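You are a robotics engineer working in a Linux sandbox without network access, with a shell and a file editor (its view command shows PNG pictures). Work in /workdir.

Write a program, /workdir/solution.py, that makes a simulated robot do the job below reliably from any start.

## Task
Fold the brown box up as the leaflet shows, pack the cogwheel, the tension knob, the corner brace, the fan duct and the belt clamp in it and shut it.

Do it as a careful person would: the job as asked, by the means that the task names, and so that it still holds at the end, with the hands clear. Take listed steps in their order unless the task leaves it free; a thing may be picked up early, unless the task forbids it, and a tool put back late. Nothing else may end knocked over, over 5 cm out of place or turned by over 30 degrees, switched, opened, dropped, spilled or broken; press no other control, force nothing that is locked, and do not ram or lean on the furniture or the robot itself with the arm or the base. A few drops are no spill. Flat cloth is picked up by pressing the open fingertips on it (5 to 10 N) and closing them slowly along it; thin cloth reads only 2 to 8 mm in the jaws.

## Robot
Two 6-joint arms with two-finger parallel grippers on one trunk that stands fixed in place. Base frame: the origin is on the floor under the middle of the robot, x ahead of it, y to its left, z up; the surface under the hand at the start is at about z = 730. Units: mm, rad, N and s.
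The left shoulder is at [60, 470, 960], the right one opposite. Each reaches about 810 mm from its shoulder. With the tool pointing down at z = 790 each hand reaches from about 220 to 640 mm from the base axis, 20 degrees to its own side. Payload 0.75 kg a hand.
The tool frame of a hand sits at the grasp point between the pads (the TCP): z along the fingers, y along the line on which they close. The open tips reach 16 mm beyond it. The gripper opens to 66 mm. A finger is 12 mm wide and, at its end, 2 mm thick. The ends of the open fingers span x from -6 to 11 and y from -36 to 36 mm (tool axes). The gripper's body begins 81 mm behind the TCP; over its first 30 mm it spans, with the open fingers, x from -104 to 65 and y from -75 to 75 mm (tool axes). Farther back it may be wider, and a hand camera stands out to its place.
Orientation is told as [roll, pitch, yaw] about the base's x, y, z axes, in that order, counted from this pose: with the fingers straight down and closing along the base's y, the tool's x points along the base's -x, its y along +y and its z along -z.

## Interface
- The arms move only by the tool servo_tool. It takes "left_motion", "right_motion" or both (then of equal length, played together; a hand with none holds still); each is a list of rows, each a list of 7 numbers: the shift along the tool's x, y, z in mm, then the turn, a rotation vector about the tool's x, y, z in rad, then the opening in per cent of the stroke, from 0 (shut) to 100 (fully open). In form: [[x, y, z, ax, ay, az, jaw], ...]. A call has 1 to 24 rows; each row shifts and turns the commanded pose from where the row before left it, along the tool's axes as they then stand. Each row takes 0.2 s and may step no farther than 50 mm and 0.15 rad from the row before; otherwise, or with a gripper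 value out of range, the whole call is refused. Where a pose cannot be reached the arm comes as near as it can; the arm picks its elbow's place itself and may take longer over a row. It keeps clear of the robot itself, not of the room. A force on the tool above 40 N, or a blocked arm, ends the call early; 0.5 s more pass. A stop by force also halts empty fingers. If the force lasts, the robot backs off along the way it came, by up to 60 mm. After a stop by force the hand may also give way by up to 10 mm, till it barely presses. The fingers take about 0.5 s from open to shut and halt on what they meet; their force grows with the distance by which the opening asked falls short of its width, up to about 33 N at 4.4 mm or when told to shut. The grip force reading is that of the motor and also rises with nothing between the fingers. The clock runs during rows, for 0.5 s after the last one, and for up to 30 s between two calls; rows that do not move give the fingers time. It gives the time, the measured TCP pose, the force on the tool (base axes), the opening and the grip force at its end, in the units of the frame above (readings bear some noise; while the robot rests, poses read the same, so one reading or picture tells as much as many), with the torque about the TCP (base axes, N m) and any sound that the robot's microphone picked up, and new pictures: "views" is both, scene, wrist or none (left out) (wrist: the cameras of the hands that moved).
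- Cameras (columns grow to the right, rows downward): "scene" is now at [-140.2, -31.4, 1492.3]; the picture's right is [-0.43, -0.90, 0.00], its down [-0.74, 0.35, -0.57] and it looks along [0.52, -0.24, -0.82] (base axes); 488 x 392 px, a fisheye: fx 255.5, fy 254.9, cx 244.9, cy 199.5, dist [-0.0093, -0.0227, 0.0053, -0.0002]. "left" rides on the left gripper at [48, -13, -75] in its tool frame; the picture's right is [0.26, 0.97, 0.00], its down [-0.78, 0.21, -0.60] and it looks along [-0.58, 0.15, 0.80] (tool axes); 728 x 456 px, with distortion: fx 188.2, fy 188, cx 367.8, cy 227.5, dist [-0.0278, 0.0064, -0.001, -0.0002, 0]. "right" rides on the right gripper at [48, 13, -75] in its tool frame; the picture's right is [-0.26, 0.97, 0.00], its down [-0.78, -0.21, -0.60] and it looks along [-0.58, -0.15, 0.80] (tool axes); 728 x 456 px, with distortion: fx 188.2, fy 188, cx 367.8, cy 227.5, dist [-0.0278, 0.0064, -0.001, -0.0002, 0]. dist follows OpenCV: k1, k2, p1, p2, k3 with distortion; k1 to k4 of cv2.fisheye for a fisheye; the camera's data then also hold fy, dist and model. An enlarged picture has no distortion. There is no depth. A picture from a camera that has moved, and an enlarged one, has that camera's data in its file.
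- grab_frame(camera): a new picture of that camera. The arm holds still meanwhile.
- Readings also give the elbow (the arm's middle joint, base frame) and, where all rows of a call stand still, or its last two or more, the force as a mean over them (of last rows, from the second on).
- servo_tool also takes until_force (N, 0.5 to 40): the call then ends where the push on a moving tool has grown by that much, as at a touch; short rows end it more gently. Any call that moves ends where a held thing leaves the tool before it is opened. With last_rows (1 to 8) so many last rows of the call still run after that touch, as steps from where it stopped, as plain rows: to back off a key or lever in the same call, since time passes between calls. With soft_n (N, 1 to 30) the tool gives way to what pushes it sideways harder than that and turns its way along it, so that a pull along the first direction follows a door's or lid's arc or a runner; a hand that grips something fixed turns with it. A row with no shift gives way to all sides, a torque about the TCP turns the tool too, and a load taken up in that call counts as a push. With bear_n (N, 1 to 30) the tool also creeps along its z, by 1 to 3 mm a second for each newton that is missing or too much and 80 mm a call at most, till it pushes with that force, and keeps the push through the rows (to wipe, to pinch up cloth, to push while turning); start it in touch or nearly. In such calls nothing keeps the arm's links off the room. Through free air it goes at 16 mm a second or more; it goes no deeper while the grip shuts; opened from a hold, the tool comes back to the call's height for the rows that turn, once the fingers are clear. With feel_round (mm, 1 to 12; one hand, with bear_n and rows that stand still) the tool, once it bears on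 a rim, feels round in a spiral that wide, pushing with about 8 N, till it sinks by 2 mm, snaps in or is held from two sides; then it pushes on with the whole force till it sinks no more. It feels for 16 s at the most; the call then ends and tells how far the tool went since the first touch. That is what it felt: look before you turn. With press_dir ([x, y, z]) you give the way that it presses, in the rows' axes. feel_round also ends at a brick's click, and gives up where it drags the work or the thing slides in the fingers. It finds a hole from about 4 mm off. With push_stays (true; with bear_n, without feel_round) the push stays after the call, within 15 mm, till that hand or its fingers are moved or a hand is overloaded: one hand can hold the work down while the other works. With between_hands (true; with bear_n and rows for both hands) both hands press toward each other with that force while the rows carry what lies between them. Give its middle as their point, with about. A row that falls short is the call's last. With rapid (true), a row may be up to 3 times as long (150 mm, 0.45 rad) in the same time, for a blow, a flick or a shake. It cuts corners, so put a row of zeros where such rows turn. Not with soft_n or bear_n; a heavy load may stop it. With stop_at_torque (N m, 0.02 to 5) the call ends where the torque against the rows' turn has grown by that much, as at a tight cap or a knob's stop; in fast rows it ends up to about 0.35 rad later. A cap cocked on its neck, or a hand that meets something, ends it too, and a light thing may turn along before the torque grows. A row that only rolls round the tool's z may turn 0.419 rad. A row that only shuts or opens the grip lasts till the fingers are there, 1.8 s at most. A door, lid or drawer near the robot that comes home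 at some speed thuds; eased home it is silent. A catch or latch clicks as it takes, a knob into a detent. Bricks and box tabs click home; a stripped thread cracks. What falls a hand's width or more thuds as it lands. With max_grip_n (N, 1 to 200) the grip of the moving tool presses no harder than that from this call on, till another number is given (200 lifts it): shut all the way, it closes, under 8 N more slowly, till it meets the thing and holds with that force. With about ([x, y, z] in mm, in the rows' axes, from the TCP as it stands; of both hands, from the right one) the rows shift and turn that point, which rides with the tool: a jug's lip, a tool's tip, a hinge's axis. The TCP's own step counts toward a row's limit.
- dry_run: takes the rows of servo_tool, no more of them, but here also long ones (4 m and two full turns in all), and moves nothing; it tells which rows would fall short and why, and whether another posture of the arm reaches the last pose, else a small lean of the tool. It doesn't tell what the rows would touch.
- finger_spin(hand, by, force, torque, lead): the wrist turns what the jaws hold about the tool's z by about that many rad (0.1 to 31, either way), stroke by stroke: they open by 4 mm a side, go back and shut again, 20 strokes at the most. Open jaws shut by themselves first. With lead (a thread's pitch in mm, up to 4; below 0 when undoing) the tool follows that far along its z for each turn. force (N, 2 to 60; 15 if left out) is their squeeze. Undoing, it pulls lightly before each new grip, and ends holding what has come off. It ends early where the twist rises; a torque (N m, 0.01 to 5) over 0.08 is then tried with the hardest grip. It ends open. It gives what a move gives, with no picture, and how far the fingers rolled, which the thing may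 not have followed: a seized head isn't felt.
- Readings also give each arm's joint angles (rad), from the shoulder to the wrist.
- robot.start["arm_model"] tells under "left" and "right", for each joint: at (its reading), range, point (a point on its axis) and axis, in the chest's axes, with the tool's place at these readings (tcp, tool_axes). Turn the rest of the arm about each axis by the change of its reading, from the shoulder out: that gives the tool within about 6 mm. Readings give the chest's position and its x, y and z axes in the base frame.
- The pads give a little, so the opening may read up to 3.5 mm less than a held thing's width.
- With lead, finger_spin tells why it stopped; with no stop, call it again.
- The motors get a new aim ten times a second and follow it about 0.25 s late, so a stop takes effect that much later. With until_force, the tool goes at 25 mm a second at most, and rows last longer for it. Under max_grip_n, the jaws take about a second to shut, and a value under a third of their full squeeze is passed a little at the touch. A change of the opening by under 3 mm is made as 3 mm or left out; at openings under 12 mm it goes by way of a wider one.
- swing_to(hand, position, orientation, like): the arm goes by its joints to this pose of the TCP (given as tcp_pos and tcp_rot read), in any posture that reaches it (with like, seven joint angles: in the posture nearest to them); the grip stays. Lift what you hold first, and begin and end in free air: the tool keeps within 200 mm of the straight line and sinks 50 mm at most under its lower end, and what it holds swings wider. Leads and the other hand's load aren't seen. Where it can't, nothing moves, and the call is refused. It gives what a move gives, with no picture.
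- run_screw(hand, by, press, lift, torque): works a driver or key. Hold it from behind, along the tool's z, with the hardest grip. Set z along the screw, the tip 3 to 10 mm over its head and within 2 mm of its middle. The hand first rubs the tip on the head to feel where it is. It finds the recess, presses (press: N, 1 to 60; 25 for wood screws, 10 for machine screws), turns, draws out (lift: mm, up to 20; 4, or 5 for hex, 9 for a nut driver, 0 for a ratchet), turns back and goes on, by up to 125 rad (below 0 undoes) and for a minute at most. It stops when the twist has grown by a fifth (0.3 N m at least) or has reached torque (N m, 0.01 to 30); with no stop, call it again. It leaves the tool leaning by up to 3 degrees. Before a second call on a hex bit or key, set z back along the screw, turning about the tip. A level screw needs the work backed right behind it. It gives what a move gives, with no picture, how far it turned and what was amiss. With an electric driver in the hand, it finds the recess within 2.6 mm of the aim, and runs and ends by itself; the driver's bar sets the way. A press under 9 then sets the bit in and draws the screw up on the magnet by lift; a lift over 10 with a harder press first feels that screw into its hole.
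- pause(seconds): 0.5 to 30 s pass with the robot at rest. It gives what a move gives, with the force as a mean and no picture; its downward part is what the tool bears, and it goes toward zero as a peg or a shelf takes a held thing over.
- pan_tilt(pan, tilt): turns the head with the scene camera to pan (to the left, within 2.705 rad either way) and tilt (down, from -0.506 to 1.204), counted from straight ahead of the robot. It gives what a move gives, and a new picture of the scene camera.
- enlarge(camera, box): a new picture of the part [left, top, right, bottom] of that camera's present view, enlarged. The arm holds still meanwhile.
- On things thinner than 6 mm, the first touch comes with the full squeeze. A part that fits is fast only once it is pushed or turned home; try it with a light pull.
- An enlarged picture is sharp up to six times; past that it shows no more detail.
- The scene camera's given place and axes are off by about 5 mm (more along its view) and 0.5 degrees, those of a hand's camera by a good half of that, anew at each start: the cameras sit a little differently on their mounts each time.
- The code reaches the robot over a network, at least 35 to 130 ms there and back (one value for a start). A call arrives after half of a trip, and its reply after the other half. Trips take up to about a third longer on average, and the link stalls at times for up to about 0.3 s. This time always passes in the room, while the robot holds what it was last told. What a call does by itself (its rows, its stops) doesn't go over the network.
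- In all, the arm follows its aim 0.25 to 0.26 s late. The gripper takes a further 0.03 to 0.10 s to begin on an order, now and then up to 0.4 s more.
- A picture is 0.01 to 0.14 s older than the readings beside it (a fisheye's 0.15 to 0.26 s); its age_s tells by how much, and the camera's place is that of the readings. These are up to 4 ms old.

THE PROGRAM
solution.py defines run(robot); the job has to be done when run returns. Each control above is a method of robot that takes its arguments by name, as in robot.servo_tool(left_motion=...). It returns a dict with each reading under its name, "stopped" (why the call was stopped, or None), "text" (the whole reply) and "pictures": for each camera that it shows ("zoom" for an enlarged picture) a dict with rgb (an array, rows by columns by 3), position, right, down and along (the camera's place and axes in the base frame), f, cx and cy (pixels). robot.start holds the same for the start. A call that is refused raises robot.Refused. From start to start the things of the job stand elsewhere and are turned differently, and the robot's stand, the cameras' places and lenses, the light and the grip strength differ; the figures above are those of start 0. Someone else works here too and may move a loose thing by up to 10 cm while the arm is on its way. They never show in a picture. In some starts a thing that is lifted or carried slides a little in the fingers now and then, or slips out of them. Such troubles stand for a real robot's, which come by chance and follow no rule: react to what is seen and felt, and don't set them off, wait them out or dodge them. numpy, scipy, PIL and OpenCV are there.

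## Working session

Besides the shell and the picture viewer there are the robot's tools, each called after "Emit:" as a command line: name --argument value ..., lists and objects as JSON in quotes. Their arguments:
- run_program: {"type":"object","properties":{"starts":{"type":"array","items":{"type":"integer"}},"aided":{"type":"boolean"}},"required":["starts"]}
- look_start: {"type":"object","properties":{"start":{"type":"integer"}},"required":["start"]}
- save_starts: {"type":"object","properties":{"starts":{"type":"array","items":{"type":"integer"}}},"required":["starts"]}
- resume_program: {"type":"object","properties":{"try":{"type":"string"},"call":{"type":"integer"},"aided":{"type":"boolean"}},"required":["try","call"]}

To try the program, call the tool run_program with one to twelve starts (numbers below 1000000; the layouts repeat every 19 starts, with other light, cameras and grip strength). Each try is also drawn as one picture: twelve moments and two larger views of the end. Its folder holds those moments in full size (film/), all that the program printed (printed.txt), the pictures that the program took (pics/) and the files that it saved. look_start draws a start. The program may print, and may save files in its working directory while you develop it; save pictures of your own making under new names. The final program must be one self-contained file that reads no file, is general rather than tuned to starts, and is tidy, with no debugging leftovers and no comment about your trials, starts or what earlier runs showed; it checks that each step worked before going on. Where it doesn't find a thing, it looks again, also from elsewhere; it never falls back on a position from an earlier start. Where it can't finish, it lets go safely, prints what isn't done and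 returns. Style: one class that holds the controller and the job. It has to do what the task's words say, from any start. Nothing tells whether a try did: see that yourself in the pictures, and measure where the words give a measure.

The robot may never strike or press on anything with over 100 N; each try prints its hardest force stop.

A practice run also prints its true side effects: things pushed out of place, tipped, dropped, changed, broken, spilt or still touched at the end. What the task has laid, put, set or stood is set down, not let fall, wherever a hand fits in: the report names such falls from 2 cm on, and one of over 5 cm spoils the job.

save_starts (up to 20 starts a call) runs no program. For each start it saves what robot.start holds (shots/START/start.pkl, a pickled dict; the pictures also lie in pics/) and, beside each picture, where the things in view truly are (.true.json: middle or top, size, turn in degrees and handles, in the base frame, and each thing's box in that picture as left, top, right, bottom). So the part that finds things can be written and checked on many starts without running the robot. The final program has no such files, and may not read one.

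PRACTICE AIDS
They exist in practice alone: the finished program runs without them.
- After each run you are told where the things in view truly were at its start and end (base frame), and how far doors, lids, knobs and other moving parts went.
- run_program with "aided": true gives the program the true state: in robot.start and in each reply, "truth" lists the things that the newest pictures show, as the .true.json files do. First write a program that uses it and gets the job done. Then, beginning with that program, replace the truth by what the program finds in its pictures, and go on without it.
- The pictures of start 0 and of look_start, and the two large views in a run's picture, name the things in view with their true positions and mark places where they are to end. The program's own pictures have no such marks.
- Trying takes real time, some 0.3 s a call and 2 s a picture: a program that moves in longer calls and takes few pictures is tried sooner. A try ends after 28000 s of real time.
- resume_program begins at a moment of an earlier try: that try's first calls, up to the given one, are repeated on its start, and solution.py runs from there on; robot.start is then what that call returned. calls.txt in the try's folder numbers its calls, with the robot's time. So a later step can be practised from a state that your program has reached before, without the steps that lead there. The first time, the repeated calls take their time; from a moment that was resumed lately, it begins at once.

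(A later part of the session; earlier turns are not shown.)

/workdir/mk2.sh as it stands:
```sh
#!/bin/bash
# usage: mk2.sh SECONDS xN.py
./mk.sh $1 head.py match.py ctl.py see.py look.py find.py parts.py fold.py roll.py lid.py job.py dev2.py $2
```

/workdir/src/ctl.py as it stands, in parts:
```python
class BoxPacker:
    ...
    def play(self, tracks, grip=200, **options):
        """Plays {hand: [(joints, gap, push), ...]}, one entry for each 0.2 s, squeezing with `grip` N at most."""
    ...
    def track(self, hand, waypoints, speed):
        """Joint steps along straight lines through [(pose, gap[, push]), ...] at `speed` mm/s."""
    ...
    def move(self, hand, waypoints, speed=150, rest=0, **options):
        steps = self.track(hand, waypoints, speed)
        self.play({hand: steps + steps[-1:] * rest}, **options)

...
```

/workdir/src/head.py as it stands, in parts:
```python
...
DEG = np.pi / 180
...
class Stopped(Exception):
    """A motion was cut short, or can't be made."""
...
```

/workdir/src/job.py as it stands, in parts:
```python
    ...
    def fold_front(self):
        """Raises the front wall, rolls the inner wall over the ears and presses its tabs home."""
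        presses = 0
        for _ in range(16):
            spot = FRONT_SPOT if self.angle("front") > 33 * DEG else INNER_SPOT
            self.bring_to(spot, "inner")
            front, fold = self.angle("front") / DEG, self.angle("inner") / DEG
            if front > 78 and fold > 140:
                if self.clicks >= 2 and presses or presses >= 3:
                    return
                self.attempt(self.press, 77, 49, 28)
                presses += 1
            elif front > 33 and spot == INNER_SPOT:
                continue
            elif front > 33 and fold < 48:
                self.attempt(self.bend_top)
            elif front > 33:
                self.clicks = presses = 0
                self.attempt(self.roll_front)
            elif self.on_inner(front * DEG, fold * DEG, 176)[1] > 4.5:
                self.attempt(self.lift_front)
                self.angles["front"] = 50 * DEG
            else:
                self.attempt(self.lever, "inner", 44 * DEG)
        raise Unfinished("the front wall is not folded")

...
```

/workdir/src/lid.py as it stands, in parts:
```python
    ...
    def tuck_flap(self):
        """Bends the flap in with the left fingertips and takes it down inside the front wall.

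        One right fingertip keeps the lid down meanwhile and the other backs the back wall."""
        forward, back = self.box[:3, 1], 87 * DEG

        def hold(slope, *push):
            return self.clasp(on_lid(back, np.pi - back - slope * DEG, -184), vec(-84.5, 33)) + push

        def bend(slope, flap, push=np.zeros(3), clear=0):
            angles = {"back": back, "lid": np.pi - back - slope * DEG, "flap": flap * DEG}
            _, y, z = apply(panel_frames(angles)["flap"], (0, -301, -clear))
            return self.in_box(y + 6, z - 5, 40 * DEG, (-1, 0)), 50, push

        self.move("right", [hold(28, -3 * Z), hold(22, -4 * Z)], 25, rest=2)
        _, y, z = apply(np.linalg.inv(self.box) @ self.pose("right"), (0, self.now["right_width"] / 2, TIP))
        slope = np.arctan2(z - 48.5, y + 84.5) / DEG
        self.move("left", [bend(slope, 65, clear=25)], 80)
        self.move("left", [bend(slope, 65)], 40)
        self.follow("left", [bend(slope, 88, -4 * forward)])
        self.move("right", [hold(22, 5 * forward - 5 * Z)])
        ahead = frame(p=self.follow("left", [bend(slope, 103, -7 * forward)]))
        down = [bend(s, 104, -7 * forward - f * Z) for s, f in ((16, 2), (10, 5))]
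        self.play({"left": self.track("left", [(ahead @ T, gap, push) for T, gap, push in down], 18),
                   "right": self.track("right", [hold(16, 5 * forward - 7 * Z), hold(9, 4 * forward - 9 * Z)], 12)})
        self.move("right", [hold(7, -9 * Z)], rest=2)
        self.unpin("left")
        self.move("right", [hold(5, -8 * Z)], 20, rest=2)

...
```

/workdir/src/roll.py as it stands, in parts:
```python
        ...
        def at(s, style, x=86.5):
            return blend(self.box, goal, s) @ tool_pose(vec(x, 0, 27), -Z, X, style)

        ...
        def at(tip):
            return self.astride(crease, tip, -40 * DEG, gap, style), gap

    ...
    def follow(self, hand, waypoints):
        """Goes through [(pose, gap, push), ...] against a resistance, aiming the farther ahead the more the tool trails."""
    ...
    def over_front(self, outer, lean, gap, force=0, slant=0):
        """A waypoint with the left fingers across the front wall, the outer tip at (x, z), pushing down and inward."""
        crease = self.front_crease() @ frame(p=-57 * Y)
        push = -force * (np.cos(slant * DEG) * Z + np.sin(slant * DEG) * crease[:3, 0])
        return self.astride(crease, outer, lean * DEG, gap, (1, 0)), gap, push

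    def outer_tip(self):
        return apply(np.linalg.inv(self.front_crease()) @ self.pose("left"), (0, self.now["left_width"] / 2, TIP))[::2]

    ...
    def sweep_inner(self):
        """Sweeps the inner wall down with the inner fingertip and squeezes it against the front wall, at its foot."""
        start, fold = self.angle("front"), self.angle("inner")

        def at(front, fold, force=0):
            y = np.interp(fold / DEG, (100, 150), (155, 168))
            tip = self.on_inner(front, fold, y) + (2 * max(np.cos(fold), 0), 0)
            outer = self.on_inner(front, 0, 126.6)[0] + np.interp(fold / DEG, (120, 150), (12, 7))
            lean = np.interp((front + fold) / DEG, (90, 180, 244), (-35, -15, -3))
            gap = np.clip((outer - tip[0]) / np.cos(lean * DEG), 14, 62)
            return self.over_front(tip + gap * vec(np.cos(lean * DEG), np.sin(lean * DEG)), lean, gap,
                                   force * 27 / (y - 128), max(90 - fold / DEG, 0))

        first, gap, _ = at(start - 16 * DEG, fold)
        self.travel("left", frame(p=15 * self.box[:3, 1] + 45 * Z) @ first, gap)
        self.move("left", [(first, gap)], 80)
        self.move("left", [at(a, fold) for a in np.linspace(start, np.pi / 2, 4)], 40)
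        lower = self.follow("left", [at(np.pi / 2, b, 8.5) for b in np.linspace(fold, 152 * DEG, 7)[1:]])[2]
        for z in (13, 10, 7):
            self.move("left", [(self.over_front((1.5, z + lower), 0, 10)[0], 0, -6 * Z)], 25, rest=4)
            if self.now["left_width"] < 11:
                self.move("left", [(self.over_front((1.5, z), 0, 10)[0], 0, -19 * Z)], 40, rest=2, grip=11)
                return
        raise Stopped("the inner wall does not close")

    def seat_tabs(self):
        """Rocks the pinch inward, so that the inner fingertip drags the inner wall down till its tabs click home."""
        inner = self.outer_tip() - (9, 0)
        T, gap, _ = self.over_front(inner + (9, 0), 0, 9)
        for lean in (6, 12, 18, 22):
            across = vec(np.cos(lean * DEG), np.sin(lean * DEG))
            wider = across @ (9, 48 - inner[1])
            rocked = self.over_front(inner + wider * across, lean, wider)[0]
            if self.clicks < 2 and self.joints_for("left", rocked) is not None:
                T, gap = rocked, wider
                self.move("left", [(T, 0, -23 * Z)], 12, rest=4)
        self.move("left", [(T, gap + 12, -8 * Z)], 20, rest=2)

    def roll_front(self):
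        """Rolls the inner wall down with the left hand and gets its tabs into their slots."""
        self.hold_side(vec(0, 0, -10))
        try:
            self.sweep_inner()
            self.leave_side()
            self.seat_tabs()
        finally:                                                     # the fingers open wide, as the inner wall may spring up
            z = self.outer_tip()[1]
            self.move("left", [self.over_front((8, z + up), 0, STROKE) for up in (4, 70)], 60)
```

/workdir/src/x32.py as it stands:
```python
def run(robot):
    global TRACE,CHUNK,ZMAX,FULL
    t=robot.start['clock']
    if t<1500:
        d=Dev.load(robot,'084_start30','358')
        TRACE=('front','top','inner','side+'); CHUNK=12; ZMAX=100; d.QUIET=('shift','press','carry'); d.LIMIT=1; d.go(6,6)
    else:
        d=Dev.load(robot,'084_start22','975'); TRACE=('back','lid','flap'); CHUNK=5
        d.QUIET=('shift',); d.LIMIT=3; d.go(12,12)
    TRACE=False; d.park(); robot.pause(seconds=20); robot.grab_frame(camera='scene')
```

```bash
cd /workdir; python3 - <<'E'
p='src/roll.py'; s=open(p).read()
old=s[s.index("        lower = self.follow("):s.index("    def seat_tabs")]
new='''        return self.follow("left", [at(np.pi / 2, b, 8.5) for b in np.linspace(fold, 152 * DEG, 7)[1:]])[2]

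    def squeeze_inner(self, lower):
        """Squeezes the inner wall against the front wall; where its tabs jam on the floor, with a deeper hold."""
        for force in (0, 12, 16, 20):
            with suppress(Stopped):
                if force:
                    self.move("left", [self.over_front((3, 5), 0, 34, force)], 25, rest=3)
                    self.move("left", [self.over_front((3, self.outer_tip()[1]), 0, 34)])
                z, push = (self.outer_tip()[1], 0) if force else (13 + lower, 6)
                self.move("left", [(self.over_front((1.5, z), 0, 10)[0], 0, -push * Z)], 25, rest=4)
            if self.now["left_width"] < 11:
                T = self.over_front((1.5, min(self.outer_tip()[1], 13)), 0, 10)[0]
                self.move("left", [(T, 0, -19 * Z)], 40, rest=2, grip=11)
                return
        raise Stopped("the inner wall does not close")

'''
s=s.replace(old,new)
s=s.replace('"""Sweeps the inner wall down with the inner fingertip and squeezes it against the front wall, at its foot."""','"""Sweeps the inner wall down with the inner fingertip; tells how far below its aim the hand had to be sent."""')
s=s.replace("            self.sweep_inner()\n","            self.squeeze_inner(self.sweep_inner())\n")
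open(p,'w').write(s)
p='src/lid.py'; s=open(p).read()
old=s[s.index('        self.play({"left": self.track("left", [(ahead @ T'):s.index('        self.move("right", [hold(7, -9 * Z)], rest=2)')]
new='''        with suppress(Stopped):                                      # the left fingertips end on the front wall's top
            self.play({"left": self.track("left", [(ahead @ T, gap, push) for T, gap, push in down], 18),
                       "right": self.track("right", [hold(16, 5 * forward - 7 * Z), hold(9, 4 * forward - 9 * Z)], 12)})
'''
s=s.replace(old,new); open(p,'w').write(s)
p='src/job.py'; s=open(p).read()
s=s.replace("""        presses = 0
        for _ in range(16):""","""        presses = 0
        for _ in range(24):""")
open(p,'w').write(s)
E
sed -i "s/d.LIMIT=1; d.go(6,6)/d.LIMIT=2; d.go(6,6)/" src/x32.py; ./mk2.sh 1500 x32.py
```

```text
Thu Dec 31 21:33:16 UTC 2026
```

Emit:
resume_program --try "084_start30" --call 358 --aided true

```text
start 30: the program ran to its end; ended at 1040 s after 57 calls; force stops 0; side effects: none; picture: runs/087_start30/film.png
truly, at the start (base frame, mm): brown box middle [351.0, -156.0, 731.0], turned 172.0 degrees; cogwheel middle [500.0, 231.0, 738.0], turned -151.0 degrees; brown box inside top [351.0, -157.0, 733.0], turned 172.0 degrees; tension knob middle [248.0, 56.0, 738.0], turned -107.0 degrees; corner brace middle [581.0, 122.0, 739.0], turned 138.0 degrees; fan duct middle [370.0, 88.0, 738.0], turned 46.0 degrees; belt clamp middle [500.0, 161.0, 738.0], turned -88.0 degrees; brown box right front ear middle [257.0, -35.0, 731.0], turned to -0.0 degrees (shut 90.0, open 0.0); brown box front wall middle [365.0, -52.0, 731.0], turned to -0.0 degrees (shut 90.0, open 0.0);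 brown box right side middle [243.0, -141.0, 731.0], turned to -0.0 degrees (shut 90.0, open 0.0); brown box wall top middle [368.0, -27.0, 731.0], turned to -0.0 degrees (shut 90.0, open 0.0); brown box inner wall middle [372.0, -1.0, 731.0], turned to -0.0 degrees (shut 90.0, open 0.0); brown box right back ear middle [229.0, -244.0, 731.0], turned to 0.0 degrees (shut 90.0, open 0.0); brown box left front ear middle [473.0, -64.0, 731.0], turned to -0.0 degrees (shut 90.0, open 0.0); brown box back wall middle [337.0, -259.0, 731.0], turned to -0.0 degrees (shut 90.0, open 0.0); brown box left side middle [459.0, -170.0, 731.0], turned to 0.0 degrees (shut 90.0, open 0.0)
truly, at the end (base frame, mm): brown box middle [332.0, -13.0, 731.0], turned 180.0 degrees; cogwheel middle [500.0, 231.0, 738.0], turned -151.0 degrees; brown box inside top [332.0, -14.0, 733.0], turned 180.0 degrees; tension knob middle [322.0, 263.0, 738.0], turned 153.0 degrees; corner brace middle [581.0, 122.0, 739.0], turned 138.0 degrees; fan duct middle [401.0, 205.0, 738.0], turned 150.0 degrees; belt clamp middle [500.0, 161.0, 738.0], turned -88.0 degrees; top bearing middle [325.0, 360.0, 735.0], turned -90.0 degrees; bed spacer middle [390.0, 375.0, 738.0], turned -90.0 degrees; bed spacer middle [390.0, 425.0, 738.0], turned -90.0 degrees; bed plate middle [315.0, 445.0, 734.0], turned -94.0 degrees; hand knob middle [265.0, 360.0, 739.0], turned -90.0 degrees; brown box lid flap middle [330.0, -310.0, 732.0], turned to 0.0 degrees (shut 90.0, open 0.0); bed spacer middle [390.0, 475.0, 738.0], turned -90.0 degrees; stepper driver middle [335.0, -585.0, 742.0], turned -81.0 degrees; bed arm middle [482.0, 424.0, 744.0], turned -88.0 degrees
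truly, parts that move: brown box right front ear turns from 90 (shut) to 0 (open) degrees: -0 at the start, -0 to 90.2 on the way, 89.6 at the end; brown box front wall turns from 90 (shut) to 0 (open) degrees: -0 at the start, -0 to 90.7 on the way, 89.4 at the end; brown box right side turns from 90 (shut) to 0 (open) degrees: -0 at the start, -0 to 90 on the way, 89.9 at the end; brown box wall top turns from 90 (shut) to 0 (open) degrees: -0 at the start, -0 to 97.2 on the way, 93.7 at the end; brown box inner wall turns from 90 (shut) to 0 (open) degrees: -0 at the start, -0 to 109.5 on the way, 85.3 at the end; brown box right back ear turns from 90 (shut) to 0 (open) degrees: 0 at the start, 0 to 88.3 on the way, 88.3 at the end; brown box left front ear turns from 90 (shut) to 0 (open) degrees: -0 at the start, -0 to 90.8 on the way, 89.6 at the end; brown box back wall turns from 90 (shut) to 0 (open) degrees: -0 at the start, -0.1 to 0.5 on the way, 0 at the end
```

```bash
cd /workdir; sed -n '13,$p' runs/087_start30/log.txt | cut -c1-140
```

```text
     380l 90,29|46,36 w45 F-0,6  82,82,38,90
     381l 89,23|47,28 w42 F10,5 (327,-9,0.0) 85,82,48,90
     382l 87,20|49,23 w38 F10,4  87,90,48,90
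     383l 85,16|52,18 w34 F8,5 (327,-8,0.0) 88,97,49,90
     384l 82,16|62,16 w20 F6,5 (328,-9,0.0) 89,95,64,90
     385l 87,4|54,3 w33 F13,12 (327,-9,0.0) 88,97,60,90
     386l 82,8|47,8 w35 F10,-0 (328,-8,-1.0) 88,94,52,91
     387l 81,7|72,7 w8 F-14,-7 (329,-10,0.0) 90,71,110,91
   :: 388 ['heard: click, click']
     388l 80,6|72,6 w9 F-2,14  90,81,100,90
     390l 91,3|70,3 w20 F5,5 (329,-11,0.0) 89,85,94,90
     391l 91,73|25,73 w66 F1,-6 (329,-13,0.0) 89,85,94,90
400 t982 inner (329,-16,-0.6) [88,90,89]true[89,85,94]
   > 400 press 
411 t1011 inner (329,-16,-0.4) [89,97,82]
END cpu 20 {'front ear-': 90, 'front': 89, 'side-': 90, 'top': 94, 'inner': 85, 'back ear-': 88, 'front ear+': 90, 'back': 0, 'side+': 90, '
```

```bash
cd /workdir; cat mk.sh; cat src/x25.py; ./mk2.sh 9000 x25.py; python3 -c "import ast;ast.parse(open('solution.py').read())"
```

```text
#!/bin/bash
# usage: mk.sh SECONDS file... -> solution.py with a hard wall-clock watchdog
T=$1; shift
{ echo "import faulthandler; faulthandler.dump_traceback_later($T, exit=True)"; for f in "$@"; do cat src/$f; echo; done; } > solution.py
python3 -m py_compile solution.py && date
def run(robot):
    Dev(robot).go()
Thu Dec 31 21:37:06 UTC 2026
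```

Emit:
run_program --starts '[33,34,35,36,37,38,40,43,44,45,67]' --aided true

```text
start 33: the program ran to its end; ended at 2266 s after 916 calls; force stops 9, the hardest at 45 N; side effects: none; picture: runs/088_start33/film.png
truly, at the start (base frame, mm): brown box middle [389.0, -227.0, 731.0], turned 146.0 degrees; cogwheel middle [476.0, 40.0, 738.0], turned 91.0 degrees; brown box inside top [388.0, -228.0, 733.0], turned 146.0 degrees; tension knob middle [359.0, -4.0, 738.0], turned -152.0 degrees; corner brace middle [271.0, 124.0, 739.0], turned 155.0 degrees; fan duct middle [378.0, 88.0, 738.0], turned 11.0 degrees; belt clamp middle [370.0, 178.0, 738.0], turned -114.0 degrees; bed spacer middle [340.0, 275.0, 738.0], turned -90.0 degrees; top bearing middle [275.0, 260.0, 735.0], turned -90.0 degrees; brown box right side middle [299.0, -166.0, 731.0], turned to -0.0 degrees (shut 90.0, open 0.0); hand knob middle [215.0, 260.0, 739.0], turned -90.0 degrees; brown box right front ear middle [358.0, -77.0, 731.0], turned to -0.0 degrees (shut 90.0, open 0.0); bed spacer middle [340.0, 325.0, 738.0], turned -90.0 degrees; brown box right back ear middle [241.0, -252.0, 731.0], turned to 0.0 degrees (shut 90.0, open 0.0); brown box front wall middle [448.0, -140.0, 731.0], turned to -0.0 degrees (shut 90.0, open 0.0); bed arm middle [432.0, 324.0, 744.0], turned -88.0 degrees
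truly, at the end (base frame, mm): brown box middle [331.0, -5.0, 731.0], turned 179.0 degrees; brown box inside top [331.0, -7.0, 733.0], turned 179.0 degrees; bed plate middle [265.0, 345.0, 734.0], turned -94.0 degrees; lift base middle [360.0, 510.0, 755.0], turned -90.0 degrees; bed arm middle [432.0, 324.0, 744.0], turned -88.0 degrees; top bridge middle [220.0, 510.0, 738.0], turned -88.0 degrees; lift leaflet middle [639.0, 440.0, 863.0], turned -90.0 degrees; lift motor middle [355.0, 655.0, 760.0], turned -85.0 degrees; stepper driver middle [285.0, -685.0, 742.0], turned -81.0 degrees; stepper driver middle [225.0, -685.0, 742.0], turned -82.0 degrees; brown box wall top middle [332.0, 73.0, 776.0], turned to 92.6 degrees (shut 90.0, open 0.0); brown box back wall middle [330.0, -88.0, 754.0], turned to 87.3 degrees (shut 90.0, open 0.0); brown box front wall middle [332.0, 77.0, 754.0], turned to 89.4 degrees (shut 90.0, open 0.0); brown box left back ear middle [391.0, -84.0, 754.0], turned to 89.4 degrees (shut 90.0, open 0.0); brown box inner wall middle [332.0, 70.0, 754.0], turned to 86.5 degrees (shut 90.0, open 0.0); brown box right front ear middle [274.0, 74.0, 754.0], turned to 89.6 degrees (shut 90.0, open 0.0)
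truly, parts that move: brown box right side turns from 90 (shut) to 0 (open) degrees: -0 at the start, -0 to 142.5 on the way, 89.6 at the end; brown box right front ear turns from 90 (shut) to 0 (open) degrees: -0 at the start, -13.3 to 157 on the way, 89.6 at the end; brown box right back ear turns from 90 (shut) to 0 (open) degrees: 0 at the start, -13.6 to 148.7 on the way, 89.4 at the end; brown box front wall turns from 90 (shut) to 0 (open) degrees: -0 at the start, -0.1 to 91.6 on the way, 89.4 at the end; brown box lid turns from 90 (shut) to 0 (open) degrees: -0 at the start, -0.8 to 94.2 on the way, 94.2 at the end; brown box left lid wing turns from 90 (shut) to 0 (open) degrees: 0 at the start, 0 to 155.7 on the way, 89.6 at the end; brown box back wall turns from 90 (shut) to 0 (open) degrees: -0 at the start, -1.2 to 90.6 on the way, 87.3 at the end; brown box left back ear turns from 90 (shut) to 0 (open) degrees: 0 at the start, -18.7 to 153.9 on the way, 89.4 at the end

start 34: the program ran to its end; ended at 2730 s after 1138 calls; force stops 2, the hardest at 52 N; side effects: none; picture: runs/088_start34/film.png
truly, at the start (base frame, mm): brown box middle [311.0, -186.0, 731.0], turned 172.0 degrees; cogwheel middle [427.0, 52.0, 738.0], turned 23.0 degrees; brown box inside top [310.0, -188.0, 733.0], turned 172.0 degrees; tension knob middle [492.0, -100.0, 738.0], turned 3.0 degrees; corner brace middle [331.0, 64.0, 739.0], turned 176.0 degrees; fan duct middle [285.0, 196.0, 738.0], turned 158.0 degrees; belt clamp middle [230.0, 105.0, 738.0], turned -29.0 degrees; brown box inner wall middle [331.0, -32.0, 731.0], turned to -0.0 degrees (shut 90.0, open 0.0); bed spacer middle [340.0, 275.0, 738.0], turned -90.0 degrees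; brown box left back ear middle [405.0, -303.0, 731.0], turned to 0.0 degrees (shut 90.0, open 0.0); brown box wall top middle [328.0, -57.0, 731.0], turned to -0.0 degrees (shut 90.0, open 0.0); top bearing middle [275.0, 260.0, 735.0], turned -90.0 degrees; brown box left side middle [419.0, -200.0, 731.0], turned to 0.0 degrees (shut 90.0, open 0.0); bed arm middle [432.0, 324.0, 744.0], turned -88.0 degrees; brown box left lid wing middle [382.0, -403.0, 731.0], turned to 0.0 degrees (shut 90.0, open 0.0); brown box left front ear middle [433.0, -94.0, 731.0], turned to -0.0 degrees (shut 90.0, open 0.0)
truly, at the end (base frame, mm): brown box middle [334.0, -14.0, 731.0], turned 179.0 degrees; brown box inside top [334.0, -15.0, 733.0], turned 179.0 degrees; tension knob middle [332.0, -16.0, 741.0], turned 77.0 degrees; bed plate middle [265.0, 345.0, 734.0], turned -94.0 degrees; lift base middle [360.0, 510.0, 755.0], turned -90.0 degrees; bed arm middle [432.0, 324.0, 744.0], turned -88.0 degrees; top bridge middle [220.0, 510.0, 738.0], turned -88.0 degrees; lift leaflet middle [640.0, 443.0, 863.0], turned -90.0 degrees; lift motor middle [355.0, 655.0, 760.0], turned -85.0 degrees; stepper driver middle [285.0, -685.0, 742.0], turned -81.0 degrees; brown box back wall middle [332.0, -96.0, 754.0], turned to 87.3 degrees (shut 90.0, open 0.0); brown box left back ear middle [393.0, -93.0, 754.0], turned to 89.4 degrees (shut 90.0, open 0.0); stepper driver middle [225.0, -685.0, 742.0], turned -82.0 degrees; brown box wall top middle [335.0, 65.0, 776.0], turned to 93.7 degrees (shut 90.0, open 0.0); brown box front wall middle [335.0, 68.0, 754.0], turned to 89.4 degrees (shut 90.0, open 0.0); brown box right front ear middle [277.0, 66.0, 754.0], turned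 to 89.6 degrees (shut 90.0, open 0.0)
truly, parts that move: brown box inner wall turns from 90 (shut) to 0 (open) degrees: -0 at the start, -0.2 to 109.7 on the way, 85.4 at the end; brown box left back ear turns from 90 (shut) to 0 (open) degrees: 0 at the start, -6.2 to 154.5 on the way, 89.4 at the end; brown box wall top turns from 90 (shut) to 0 (open) degrees: -0 at the start, -0 to 98.6 on the way, 93.7 at the end; brown box left side turns from 90 (shut) to 0 (open) degrees: 0 at the start, 0 to 138.7 on the way, 89.7 at the end; brown box left lid wing turns from 90 (shut) to 0 (open) degrees: 0 at the start, -0.1 to 150 on the way, 88.8 at the end; brown box left front ear turns from 90 (shut) to 0 (open) degrees: -0 at the start, -6 to 152.4 on the way, 89.6 at the end; brown box lid turns from 90 (shut) to 0 (open) degrees: -0 at the start, -1.1 to 94.8 on the way, 94.8 at the end; brown box front wall turns from 90 (shut) to 0 (open) degrees: -0 at the start, -0.1 to 91.7 on the way, 89.4 at the end

start 35: the program ran to its end; ended at 2216 s after 909 calls; force stops 0; side effects: none; picture: runs/088_start35/film.png
truly, at the start (base frame, mm): brown box middle [295.0, -123.0, 731.0], turned 173.0 degrees; cogwheel middle [490.0, 151.0, 738.0], turned 41.0 degrees; brown box inside top [295.0, -125.0, 733.0], turned 173.0 degrees; tension knob middle [471.0, 63.0, 738.0], turned 164.0 degrees; corner brace middle [336.0, 131.0, 739.0], turned -38.0 degrees; fan duct middle [414.0, 153.0, 738.0], turned -152.0 degrees; belt clamp middle [299.0, 295.0, 738.0], turned 168.0 degrees; brown box left side middle [404.0, -136.0, 731.0], turned to 0.0 degrees (shut 90.0, open 0.0); brown box front wall middle [307.0, -20.0, 731.0],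 turned to -0.0 degrees (shut 90.0, open 0.0); brown box left front ear middle [416.0, -30.0, 731.0], turned to -0.0 degrees (shut 90.0, open 0.0); brown box back wall middle [283.0, -227.0, 731.0], turned to -0.0 degrees (shut 90.0, open 0.0); brown box wall top middle [311.0, 6.0, 731.0], turned to -0.0 degrees (shut 90.0, open 0.0); brown box left back ear middle [391.0, -239.0, 731.0], turned to 0.0 degrees (shut 90.0, open 0.0); brown box right side middle [187.0, -110.0, 731.0], turned to -0.0 degrees (shut 90.0, open 0.0); brown box inner wall middle [314.0, 31.0, 731.0], turned to -0.0 degrees (shut 90.0, open 0.0); brown box right front ear middle [200.0, -4.0, 731.0], turned to -0.0 degrees (shut 90.0, open 0.0)
truly, at the end (base frame, mm): brown box middle [331.0, -9.0, 731.0], turned 180.0 degrees; brown box inside top [331.0, -11.0, 733.0], turned 180.0 degrees; top bearing middle [275.0, 410.0, 735.0], turned -90.0 degrees; stepper driver middle [285.0, -535.0, 742.0], turned -81.0 degrees; bed plate middle [265.0, 495.0, 734.0], turned -94.0 degrees; bed arm middle [432.0, 474.0, 744.0], turned -88.0 degrees; stepper driver middle [225.0, -535.0, 742.0], turned -82.0 degrees; stepper driver middle [285.0, -590.0, 742.0], turned -94.0 degrees; stepper driver middle [225.0, -590.0, 742.0], turned -86.0 degrees; control board middle [395.0, -595.0, 742.0], turned -90.0 degrees; stepper driver middle [285.0, -645.0, 742.0], turned -94.0 degrees; stepper driver middle [225.0, -645.0, 742.0], turned -86.0 degrees; lift base middle [360.0, 660.0, 755.0], turned -90.0 degrees; top bridge middle [220.0, 660.0, 738.0], turned -88.0 degrees; brown box back wall middle [331.0, -92.0, 754.0], turned to 87.2 degrees (shut 90.0, open 0.0); brown box wall top middle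 [331.0, 69.0, 776.0], turned to 93.9 degrees (shut 90.0, open 0.0)
truly, parts that move: brown box left side turns from 90 (shut) to 0 (open) degrees: 0 at the start, 0 to 134.7 on the way, 89.7 at the end; brown box front wall turns from 90 (shut) to 0 (open) degrees: -0 at the start, -0.1 to 91.6 on the way, 89.4 at the end; brown box left front ear turns from 90 (shut) to 0 (open) degrees: -0 at the start, -0.5 to 154.6 on the way, 89.6 at the end; brown box back wall turns from 90 (shut) to 0 (open) degrees: -0 at the start, -1.4 to 90.7 on the way, 87.2 at the end; brown box wall top turns from 90 (shut) to 0 (open) degrees: -0 at the start, -0.1 to 97.8 on the way, 93.9 at the end; brown box left back ear turns from 90 (shut) to 0 (open) degrees: 0 at the start, -1.1 to 153.4 on the way, 89.4 at the end; brown box right side turns from 90 (shut) to 0 (open) degrees: -0 at the start, -0 to 141.6 on the way, 89.6 at the end; brown box inner wall turns from 90 (shut) to 0 (open) degrees: -0 at the start, -0.1 to 109.9 on the way, 85.2 at the end

start 36: the program ran to its end; ended at 2243 s after 885 calls; force stops 3, the hardest at 55 N; side effects: none; picture: runs/088_start36/film.png
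truly, at the start (base frame, mm): brown box middle [341.0, -87.0, 731.0], turned 148.0 degrees; cogwheel middle [551.0, 142.0, 738.0], turned -98.0 degrees; brown box inside top [340.0, -88.0, 733.0], turned 148.0 degrees; tension knob middle [290.0, 128.0, 738.0], turned -72.0 degrees; corner brace middle [438.0, 136.0, 739.0], turned -58.0 degrees; fan duct middle [395.0, 281.0, 738.0], turned 65.0 degrees; belt clamp middle [470.0, 208.0, 738.0], turned -79.0 degrees; bed spacer middle [390.0, 425.0, 738.0], turned -90.0 degrees; brown box front wall middle [395.0, 2.0, 731.0], turned to -0.0 degrees (shut 90.0, open 0.0); brown box right side middle [248.0, -30.0, 731.0], turned to -0.0 degrees (shut 90.0, open 0.0); top bearing middle [325.0, 410.0, 735.0], turned -90.0 degrees; brown box left side middle [433.0, -144.0, 731.0], turned to 0.0 degrees (shut 90.0, open 0.0); brown box wall top middle [409.0, 24.0, 731.0], turned to -0.0 degrees (shut 90.0, open 0.0); brown box back wall middle [286.0, -176.0, 731.0], turned to -0.0 degrees (shut 90.0, open 0.0); brown box right front ear middle [304.0, 61.0, 731.0], turned to -0.0 degrees (shut 90.0, open 0.0); brown box inner wall middle [422.0, 46.0, 731.0], turned to -0.0 degrees (shut 90.0, open 0.0)
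truly, at the end (base frame, mm): brown box middle [331.0, -7.0, 731.0], turned 180.0 degrees; brown box inside top [331.0, -8.0, 733.0], turned 180.0 degrees; hand knob middle [265.0, 410.0, 739.0], turned -90.0 degrees; bed plate middle [315.0, 495.0, 734.0], turned -94.0 degrees; stepper driver middle [335.0, -535.0, 742.0], turned -81.0 degrees; stepper driver middle [275.0, -535.0, 742.0], turned -82.0 degrees; stepper driver middle [335.0, -590.0, 742.0], turned -94.0 degrees; bed arm middle [482.0, 474.0, 744.0], turned -88.0 degrees; stepper driver middle [275.0, -590.0, 742.0], turned -86.0 degrees; stepper driver middle [335.0, -645.0, 742.0], turned -94.0 degrees; control board middle [444.0, -606.0, 742.0], turned -86.0 degrees; stepper driver middle [275.0, -645.0, 742.0], turned -86.0 degrees; top bridge middle [270.0, 660.0, 738.0], turned -88.0 degrees; lift base middle [410.0, 660.0, 755.0], turned -90.0 degrees; brown box wall top middle [331.0, 72.0, 776.0], turned to 93.8 degrees (shut 90.0, open 0.0); brown box back wall middle [331.0, -89.0, 754.0], turned to 87.3 degrees (shut 90.0, open 0.0)
truly, parts that move: brown box front wall turns from 90 (shut) to 0 (open) degrees: -0 at the start, -0.1 to 91.7 on the way, 89.4 at the end; brown box right side turns from 90 (shut) to 0 (open) degrees: -0 at the start, -0.1 to 142.4 on the way, 89.6 at the end; brown box left side turns from 90 (shut) to 0 (open) degrees: 0 at the start, 0 to 143.7 on the way, 90 at the end; brown box wall top turns from 90 (shut) to 0 (open) degrees: -0 at the start, -0 to 98 on the way, 93.8 at the end; brown box back wall turns from 90 (shut) to 0 (open) degrees: -0 at the start, -1.2 to 90.6 on the way, 87.3 at the end; brown box right front ear turns from 90 (shut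) to 0 (open) degrees: -0 at the start, -13.2 to 149.6 on the way, 89.6 at the end; brown box inner wall turns from 90 (shut) to 0 (open) degrees: -0 at the start, -0.2 to 108.4 on the way, 85.3 at the end; brown box left lid wing turns from 90 (shut) to 0 (open) degrees: 0 at the start, 0 to 152.2 on the way, 88.9 at the end

start 37: the program ran to its end; ended at 1871 s after 754 calls; force stops 3, the hardest at 47 N; side effects: none; picture: runs/088_start37/film.png
truly, at the start (base frame, mm): brown box middle [404.0, -144.0, 731.0], turned 170.0 degrees; cogwheel middle [613.0, 172.0, 738.0], turned -156.0 degrees; brown box inside top [404.0, -146.0, 733.0], turned 170.0 degrees; tension knob middle [462.0, 131.0, 738.0], turned 95.0 degrees; corner brace middle [564.0, 105.0, 739.0], turned -170.0 degrees; fan duct middle [473.0, 245.0, 738.0], turned 7.0 degrees; belt clamp middle [398.0, 122.0, 738.0], turned 79.0 degrees; brown box right side middle [297.0, -125.0, 731.0], turned to -0.0 degrees (shut 90.0, open 0.0); brown box right front ear middle [316.0, -20.0, 731.0], turned to -0.0 degrees (shut 90.0, open 0.0); brown box front wall middle [423.0, -42.0, 731.0], turned to -0.0 degrees (shut 90.0, open 0.0); brown box right back ear middle [278.0, -227.0, 731.0], turned to 0.0 degrees (shut 90.0, open 0.0); brown box wall top middle [427.0, -16.0, 731.0], turned to -0.0 degrees (shut 90.0, open 0.0); brown box back wall middle [386.0, -247.0, 731.0], turned to -0.0 degrees (shut 90.0, open 0.0); top bearing middle [375.0, 360.0, 735.0], turned -90.0 degrees; hand knob middle [315.0, 360.0, 739.0], turned -90.0 degrees; brown box inner wall middle [432.0, 9.0, 731.0], turned to -0.0 degrees (shut 90.0, open 0.0)
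truly, at the end (base frame, mm): brown box middle [342.0, -8.0, 731.0], turned 179.0 degrees; brown box inside top [342.0, -9.0, 733.0], turned 179.0 degrees; hand knob middle [315.0, 360.0, 739.0], turned -90.0 degrees; bed plate middle [365.0, 445.0, 734.0], turned -94.0 degrees; stepper driver middle [325.0, -585.0, 742.0], turned -82.0 degrees; stepper driver middle [385.0, -585.0, 742.0], turned -81.0 degrees; top bridge middle [320.0, 610.0, 738.0], turned -88.0 degrees; bed arm middle [532.0, 424.0, 744.0], turned -88.0 degrees; stepper driver middle [325.0, -640.0, 742.0], turned -86.0 degrees; stepper driver middle [385.0, -640.0, 742.0], turned -94.0 degrees; lift base middle [460.0, 610.0, 755.0], turned -90.0 degrees; stepper driver middle [325.0, -695.0, 742.0], turned -86.0 degrees; stepper driver middle [385.0, -695.0, 742.0], turned -94.0 degrees; brown box back wall middle [341.0, -90.0, 754.0], turned to 87.3 degrees (shut 90.0, open 0.0); brown box wall top middle [343.0, 71.0, 776.0], turned to 93.7 degrees (shut 90.0, open 0.0); control board middle [495.0, -645.0, 742.0], turned -90.0 degrees
truly, parts that move: brown box right side turns from 90 (shut) to 0 (open) degrees: -0 at the start, -0 to 142.4 on the way, 89.7 at the end; brown box right front ear turns from 90 (shut) to 0 (open) degrees: -0 at the start, -13.2 to 148.9 on the way, 89.6 at the end; brown box front wall turns from 90 (shut) to 0 (open) degrees: -0 at the start, -0.1 to 91.7 on the way, 89.4 at the end; brown box right back ear turns from 90 (shut) to 0 (open) degrees: 0 at the start, -13.5 to 153.8 on the way, 89.4 at the end; brown box wall top turns from 90 (shut) to 0 (open) degrees: -0 at the start, -0 to 97.8 on the way, 93.7 at the end; brown box back wall turns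 from 90 (shut) to 0 (open) degrees: -0 at the start, -1.2 to 90.6 on the way, 87.3 at the end; brown box inner wall turns from 90 (shut) to 0 (open) degrees: -0 at the start, -0.2 to 108.8 on the way, 85.3 at the end; brown box lid flap turns from 90 (shut) to 0 (open) degrees: 0 at the start, 0 to 122.9 on the way, 85 at the end

start 38: the program ran to its end; ended at 1975 s after 815 calls; force stops 4, the hardest at 51 N; side effects: none; picture: runs/088_start38/film.png
truly, at the start (base frame, mm): brown box middle [358.0, -155.0, 731.0], turned 151.0 degrees; cogwheel middle [254.0, 258.0, 738.0], turned 2.0 degrees; brown box inside top [357.0, -156.0, 733.0], turned 151.0 degrees; tension knob middle [465.0, 136.0, 738.0], turned -57.0 degrees; corner brace middle [232.0, 28.0, 739.0], turned 146.0 degrees; fan duct middle [393.0, 99.0, 738.0], turned 47.0 degrees; belt clamp middle [322.0, 87.0, 738.0], turned 38.0 degrees; brown box front wall middle [409.0, -64.0, 731.0], turned to -0.0 degrees (shut 90.0, open 0.0); brown box wall top middle [422.0, -41.0, 731.0], turned to -0.0 degrees (shut 90.0, open 0.0); brown box inner wall middle [434.0, -19.0, 731.0], turned to -0.0 degrees (shut 90.0, open 0.0); brown box left front ear middle [505.0, -115.0, 731.0], turned to -0.0 degrees (shut 90.0, open 0.0); brown box left side middle [453.0, -208.0, 731.0], turned to 0.0 degrees (shut 90.0, open 0.0); box leaflet middle [629.0, -138.0, 863.0], turned -92.0 degrees; brown box right front ear middle [316.0, -8.0, 731.0], turned to -0.0 degrees (shut 90.0, open 0.0); brown box right side middle [263.0, -101.0, 731.0], turned to -0.0 degrees (shut 90.0, open 0.0); brown box back wall middle [307.0, -246.0, 731.0], turned to -0.0 degrees (shut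 90.0, open 0.0)
truly, at the end (base frame, mm): brown box middle [335.0, -5.0, 731.0], turned 179.0 degrees; brown box inside top [335.0, -7.0, 733.0], turned 179.0 degrees; bed plate middle [265.0, 395.0, 734.0], turned -94.0 degrees; top bearing middle [275.0, 310.0, 735.0], turned -90.0 degrees; bed arm middle [432.0, 374.0, 744.0], turned -88.0 degrees; lift base middle [360.0, 560.0, 755.0], turned -90.0 degrees; top bridge middle [220.0, 560.0, 738.0], turned -88.0 degrees; stepper driver middle [285.0, -635.0, 742.0], turned -81.0 degrees; lift leaflet middle [639.0, 490.0, 863.0], turned -90.0 degrees; stepper driver middle [225.0, -635.0, 742.0], turned -82.0 degrees; stepper driver middle [285.0, -690.0, 742.0], turned -94.0 degrees; brown box wall top middle [335.0, 73.0, 776.0], turned to 94.1 degrees (shut 90.0, open 0.0); lift motor middle [355.0, 705.0, 760.0], turned -85.0 degrees; brown box back wall middle [334.0, -88.0, 754.0], turned to 87.3 degrees (shut 90.0, open 0.0); stepper driver middle [225.0, -690.0, 742.0], turned -86.0 degrees; control board middle [395.0, -695.0, 742.0], turned -90.0 degrees
truly, parts that move: brown box front wall turns from 90 (shut) to 0 (open) degrees: -0 at the start, -0.1 to 91.7 on the way, 89.4 at the end; brown box wall top turns from 90 (shut) to 0 (open) degrees: -0 at the start, -0 to 97.7 on the way, 94.1 at the end; brown box inner wall turns from 90 (shut) to 0 (open) degrees: -0 at the start, -0.2 to 109.2 on the way, 85 at the end; brown box left front ear turns from 90 (shut) to 0 (open) degrees: -0 at the start, -8.8 to 154.7 on the way, 89.6 at the end; brown box left side turns from 90 (shut) to 0 (open) degrees: 0 at the start, 0 to 140.4 on the way, 90 at the end; brown box right front ear turns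 from 90 (shut) to 0 (open) degrees: -0 at the start, -29.6 to 153.1 on the way, 89.6 at the end; brown box right side turns from 90 (shut) to 0 (open) degrees: -0 at the start, -0 to 148.6 on the way, 90.1 at the end; brown box back wall turns from 90 (shut) to 0 (open) degrees: -0 at the start, -0.8 to 90.6 on the way, 87.3 at the end

start 40: the program ran to its end; ended at 2782 s after 1127 calls; force stops 1, the hardest at 40 N; side effects: none; picture: runs/088_start40/film.png
truly, at the start (base frame, mm): brown box middle [350.0, -135.0, 731.0], turned -155.0 degrees; cogwheel middle [547.0, 27.0, 738.0], turned 64.0 degrees; brown box inside top [351.0, -136.0, 733.0], turned -155.0 degrees; tension knob middle [432.0, 163.0, 738.0], turned -47.0 degrees; corner brace middle [400.0, 86.0, 739.0], turned 57.0 degrees; fan duct middle [528.0, -46.0, 738.0], turned -59.0 degrees; belt clamp middle [266.0, 102.0, 738.0], turned 69.0 degrees; brown box inner wall middle [284.0, 6.0, 731.0], turned to -0.0 degrees (shut 90.0, open 0.0); brown box left front ear middle [403.0, 8.0, 731.0], turned to -0.0 degrees (shut 90.0, open 0.0); brown box wall top middle [295.0, -17.0, 731.0], turned to -0.0 degrees (shut 90.0, open 0.0); top bearing middle [325.0, 260.0, 735.0], turned -90.0 degrees; brown box front wall middle [306.0, -41.0, 731.0], turned to -0.0 degrees (shut 90.0, open 0.0); hand knob middle [265.0, 260.0, 739.0], turned -90.0 degrees; bed spacer middle [390.0, 275.0, 738.0], turned -90.0 degrees; brown box right side middle [251.0, -181.0, 731.0], turned to 0.0 degrees (shut 90.0, open 0.0); brown box back wall middle [394.0, -229.0, 731.0], turned to -0.0 degrees (shut 90.0, open 0.0)
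truly, at the end (base frame, mm): brown box middle [323.0, -9.0, 731.0], turned -180.0 degrees; brown box inside top [323.0, -10.0, 733.0], turned -180.0 degrees; fan duct middle [275.0, -41.0, 741.0], turned -180.0 degrees; bed plate middle [315.0, 345.0, 734.0], turned -94.0 degrees; top bridge middle [270.0, 510.0, 738.0], turned -88.0 degrees; lift base middle [410.0, 510.0, 755.0], turned -90.0 degrees; hand knob middle [265.0, 260.0, 739.0], turned -90.0 degrees; bed arm middle [482.0, 324.0, 744.0], turned -88.0 degrees; lift motor middle [405.0, 655.0, 760.0], turned -85.0 degrees; stepper driver middle [335.0, -685.0, 742.0], turned -81.0 degrees; stepper driver middle [275.0, -685.0, 742.0], turned -82.0 degrees; brown box wall top middle [323.0, 70.0, 776.0], turned to 94.4 degrees (shut 90.0, open 0.0); brown box back wall middle [324.0, -91.0, 754.0], turned to 88.4 degrees (shut 90.0, open 0.0); lift leaflet middle [689.0, 440.0, 863.0], turned -90.0 degrees; brown box right back ear middle [263.0, -88.0, 754.0], turned to 89.4 degrees (shut 90.0, open 0.0); brown box left back ear middle [385.0, -87.0, 754.0], turned to 89.5 degrees (shut 90.0, open 0.0)
truly, parts that move: brown box inner wall turns from 90 (shut) to 0 (open) degrees: -0 at the start, -0.1 to 108.4 on the way, 84.7 at the end; brown box left front ear turns from 90 (shut) to 0 (open) degrees: -0 at the start, -17.6 to 152.5 on the way, 89.6 at the end; brown box wall top turns from 90 (shut) to 0 (open) degrees: -0 at the start, -0.1 to 96.3 on the way, 94.4 at the end; brown box front wall turns from 90 (shut) to 0 (open) degrees: -0 at the start, -0.1 to 91.7 on the way, 89.4 at the end; brown box right side turns from 90 (shut) to 0 (open) degrees: 0 at the start, 0 to 142.3 on the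 way, 89.6 at the end; brown box back wall turns from 90 (shut) to 0 (open) degrees: -0 at the start, -0.9 to 90.6 on the way, 88.4 at the end; brown box right lid wing turns from 90 (shut) to 0 (open) degrees: 0 at the start, -0.1 to 147 on the way, 87.6 at the end; brown box right back ear turns from 90 (shut) to 0 (open) degrees: 0 at the start, -13.2 to 152.4 on the way, 89.4 at the end

start 43: the program ran to its end; ended at 2003 s after 788 calls; force stops 4, the hardest at 45 N; side effects: none; picture: runs/088_start43/film.png
truly, at the start (base frame, mm): brown box middle [335.0, -94.0, 731.0], turned 172.0 degrees; cogwheel middle [511.0, 274.0, 738.0], turned -123.0 degrees; brown box inside top [335.0, -95.0, 733.0], turned 172.0 degrees; tension knob middle [527.0, 43.0, 738.0], turned 127.0 degrees; corner brace middle [401.0, 141.0, 739.0], turned -25.0 degrees; fan duct middle [302.0, 245.0, 738.0], turned 179.0 degrees; belt clamp middle [587.0, 135.0, 738.0], turned -148.0 degrees; brown box front wall middle [350.0, 10.0, 731.0], turned to -0.0 degrees (shut 90.0, open 0.0); brown box wall top middle [354.0, 35.0, 731.0], turned to -0.0 degrees (shut 90.0, open 0.0); brown box inner wall middle [358.0, 60.0, 731.0], turned to -0.0 degrees (shut 90.0, open 0.0); brown box left side middle [443.0, -110.0, 731.0], turned to 0.0 degrees (shut 90.0, open 0.0); brown box left front ear middle [458.0, -4.0, 731.0], turned to -0.0 degrees (shut 90.0, open 0.0); brown box right side middle [227.0, -77.0, 731.0], turned to -0.0 degrees (shut 90.0, open 0.0); brown box right front ear middle [243.0, 28.0, 731.0], turned to -0.0 degrees (shut 90.0, open 0.0); brown box back wall middle [319.0, -197.0, 731.0], turned to -0.0 degrees (shut 90.0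, open 0.0); brown box left back ear middle [427.0, -212.0, 731.0], turned to 0.0 degrees (shut 90.0, open 0.0)
truly, at the end (base frame, mm): brown box middle [335.0, -7.0, 731.0], turned 180.0 degrees; brown box inside top [334.0, -9.0, 733.0], turned 180.0 degrees; top bearing middle [325.0, 360.0, 735.0], turned -90.0 degrees; bed plate middle [315.0, 445.0, 734.0], turned -94.0 degrees; hand knob middle [265.0, 360.0, 739.0], turned -90.0 degrees; bed arm middle [482.0, 424.0, 744.0], turned -88.0 degrees; stepper driver middle [335.0, -585.0, 742.0], turned -81.0 degrees; stepper driver middle [275.0, -585.0, 742.0], turned -82.0 degrees; lift base middle [410.0, 610.0, 755.0], turned -90.0 degrees; top bridge middle [270.0, 610.0, 738.0], turned -88.0 degrees; stepper driver middle [335.0, -640.0, 742.0], turned -94.0 degrees; stepper driver middle [275.0, -640.0, 742.0], turned -86.0 degrees; control board middle [445.0, -645.0, 742.0], turned -90.0 degrees; stepper driver middle [335.0, -695.0, 742.0], turned -94.0 degrees; stepper driver middle [275.0, -695.0, 742.0], turned -86.0 degrees; brown box wall top middle [335.0, 71.0, 776.0], turned to 93.9 degrees (shut 90.0, open 0.0)
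truly, parts that move: brown box front wall turns from 90 (shut) to 0 (open) degrees: -0 at the start, -0.1 to 91.6 on the way, 89.4 at the end; brown box wall top turns from 90 (shut) to 0 (open) degrees: -0 at the start, -0 to 97.6 on the way, 93.9 at the end; brown box inner wall turns from 90 (shut) to 0 (open) degrees: -0 at the start, -0.1 to 110 on the way, 85.2 at the end; brown box left side turns from 90 (shut) to 0 (open) degrees: 0 at the start, 0 to 146.4 on the way, 89.9 at the end; brown box left front ear turns from 90 (shut) to 0 (open) degrees: -0 at the start, -23.9 to 151.9 on the way, 89.6 at the end; brown box right side turns from 90 (shut) to 0 (open) degrees: -0 at the start, -0 to 148.1 on the way, 89.6 at the end; brown box right front ear turns from 90 (shut) to 0 (open) degrees: -0 at the start, -27.8 to 148 on the way, 89.6 at the end; brown box back wall turns from 90 (shut) to 0 (open) degrees: -0 at the start, -0.9 to 90.6 on the way, 87.3 at the end

start 44: the program ran to its end; ended at 2763 s after 1288 calls; force stops 2, the hardest at 40 N; side effects: none; picture: runs/088_start44/film.png
truly, at the start (base frame, mm): brown box middle [434.0, -216.0, 731.0], turned 144.0 degrees; cogwheel middle [492.0, 30.0, 738.0], turned 18.0 degrees; brown box inside top [433.0, -217.0, 733.0], turned 144.0 degrees; tension knob middle [423.0, 24.0, 738.0], turned 28.0 degrees; corner brace middle [307.0, 68.0, 739.0], turned 67.0 degrees; fan duct middle [555.0, 14.0, 738.0], turned 97.0 degrees; belt clamp middle [587.0, 120.0, 738.0], turned 140.0 degrees; brown box right side middle [345.0, -152.0, 731.0], turned to -0.0 degrees (shut 90.0, open 0.0); brown box right back ear middle [285.0, -236.0, 731.0], turned to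 0.0 degrees (shut 90.0, open 0.0); hand knob middle [315.0, 260.0, 739.0], turned -90.0 degrees; top bearing middle [375.0, 260.0, 735.0], turned -90.0 degrees; brown box right front ear middle [408.0, -66.0, 731.0], turned to -0.0 degrees (shut 90.0, open 0.0); brown box back wall middle [373.0, -301.0, 731.0], turned to -0.0 degrees (shut 90.0, open 0.0); bed spacer middle [440.0, 275.0, 738.0], turned -90.0 degrees; brown box front wall middle [495.0, -131.0, 731.0], turned to -0.0 degrees (shut 90.0, open 0.0); brown box right lid wing middle [232.0, -325.0, 731.0], turned to 0.0 degrees (shut 90.0, open 0.0)
truly, at the end (base frame, mm): brown box middle [338.0, -49.0, 732.0], turned 177.0 degrees; cogwheel middle [520.0, 202.0, 738.0], turned -4.0 degrees; brown box inside top [337.0, -50.0, 733.0], turned 177.0 degrees; tension knob middle [420.0, 221.0, 738.0], turned 118.0 degrees; corner brace middle [321.0, 179.0, 739.0], turned -61.0 degrees; fan duct middle [555.0, 14.0, 738.0], turned 97.0 degrees; belt clamp middle [587.0, 120.0, 738.0], turned 140.0 degrees; brown box left front ear middle [403.0, 27.0, 758.0], turned to 88.5 degrees (shut 90.0, open 0.0); brown box inner wall middle [342.0, 40.0, 783.0], turned to 72.9 degrees (shut 90.0, open 0.0); brown box wall top middle [343.0, 60.0, 771.0], turned to 30.9 degrees (shut 90.0, open 0.0); brown box front wall middle [343.0, 47.0, 750.0], turned to 52.7 degrees (shut 90.0, open 0.0); brown box left back ear middle [398.0, -136.0, 757.0], turned to 77.5 degrees (shut 90.0, open 0.0); brown box left side middle [427.0, -54.0, 754.0], turned to 82.4 degrees (shut 90.0, open 0.0); brown box right front ear middle [282.0, 33.0, 756.0], turned to 88.7 degrees (shut 90.0, open 0.0); brown box back wall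 middle [332.0, -153.0, 732.0], turned to -0.0 degrees (shut 90.0, open 0.0); brown box left lid wing middle [425.0, -260.0, 732.0], turned to 0.4 degrees (shut 90.0, open 0.0)
truly, parts that move: brown box right side turns from 90 (shut) to 0 (open) degrees: -0 at the start, -0.1 to 142.8 on the way, 85.3 at the end; brown box right back ear turns from 90 (shut) to 0 (open) degrees: 0 at the start, -14.3 to 152.7 on the way, 90.1 at the end; brown box right front ear turns from 90 (shut) to 0 (open) degrees: -0 at the start, -14 to 153.2 on the way, 88.7 at the end; brown box back wall turns from 90 (shut) to 0 (open) degrees: -0 at the start, -0.8 to 1.3 on the way, -0 at the end; brown box front wall turns from 90 (shut) to 0 (open) degrees: -0 at the start, -0.1 to 91.6 on the way, 52.7 at the end; brown box right lid wing turns from 90 (shut) to 0 (open) degrees: 0 at the start, 0 to 0 on the way, 0 at the end; brown box lid turns from 90 (shut) to 0 (open) degrees: -0 at the start, -0.3 to 0.2 on the way, 0 at the end; brown box left lid wing turns from 90 (shut) to 0 (open) degrees: 0 at the start, 0 to 0.4 on the way, 0.4 at the end

start 45: the program ran to its end; ended at 1989 s after 816 calls; force stops 0; side effects: none; picture: runs/088_start45/film.png
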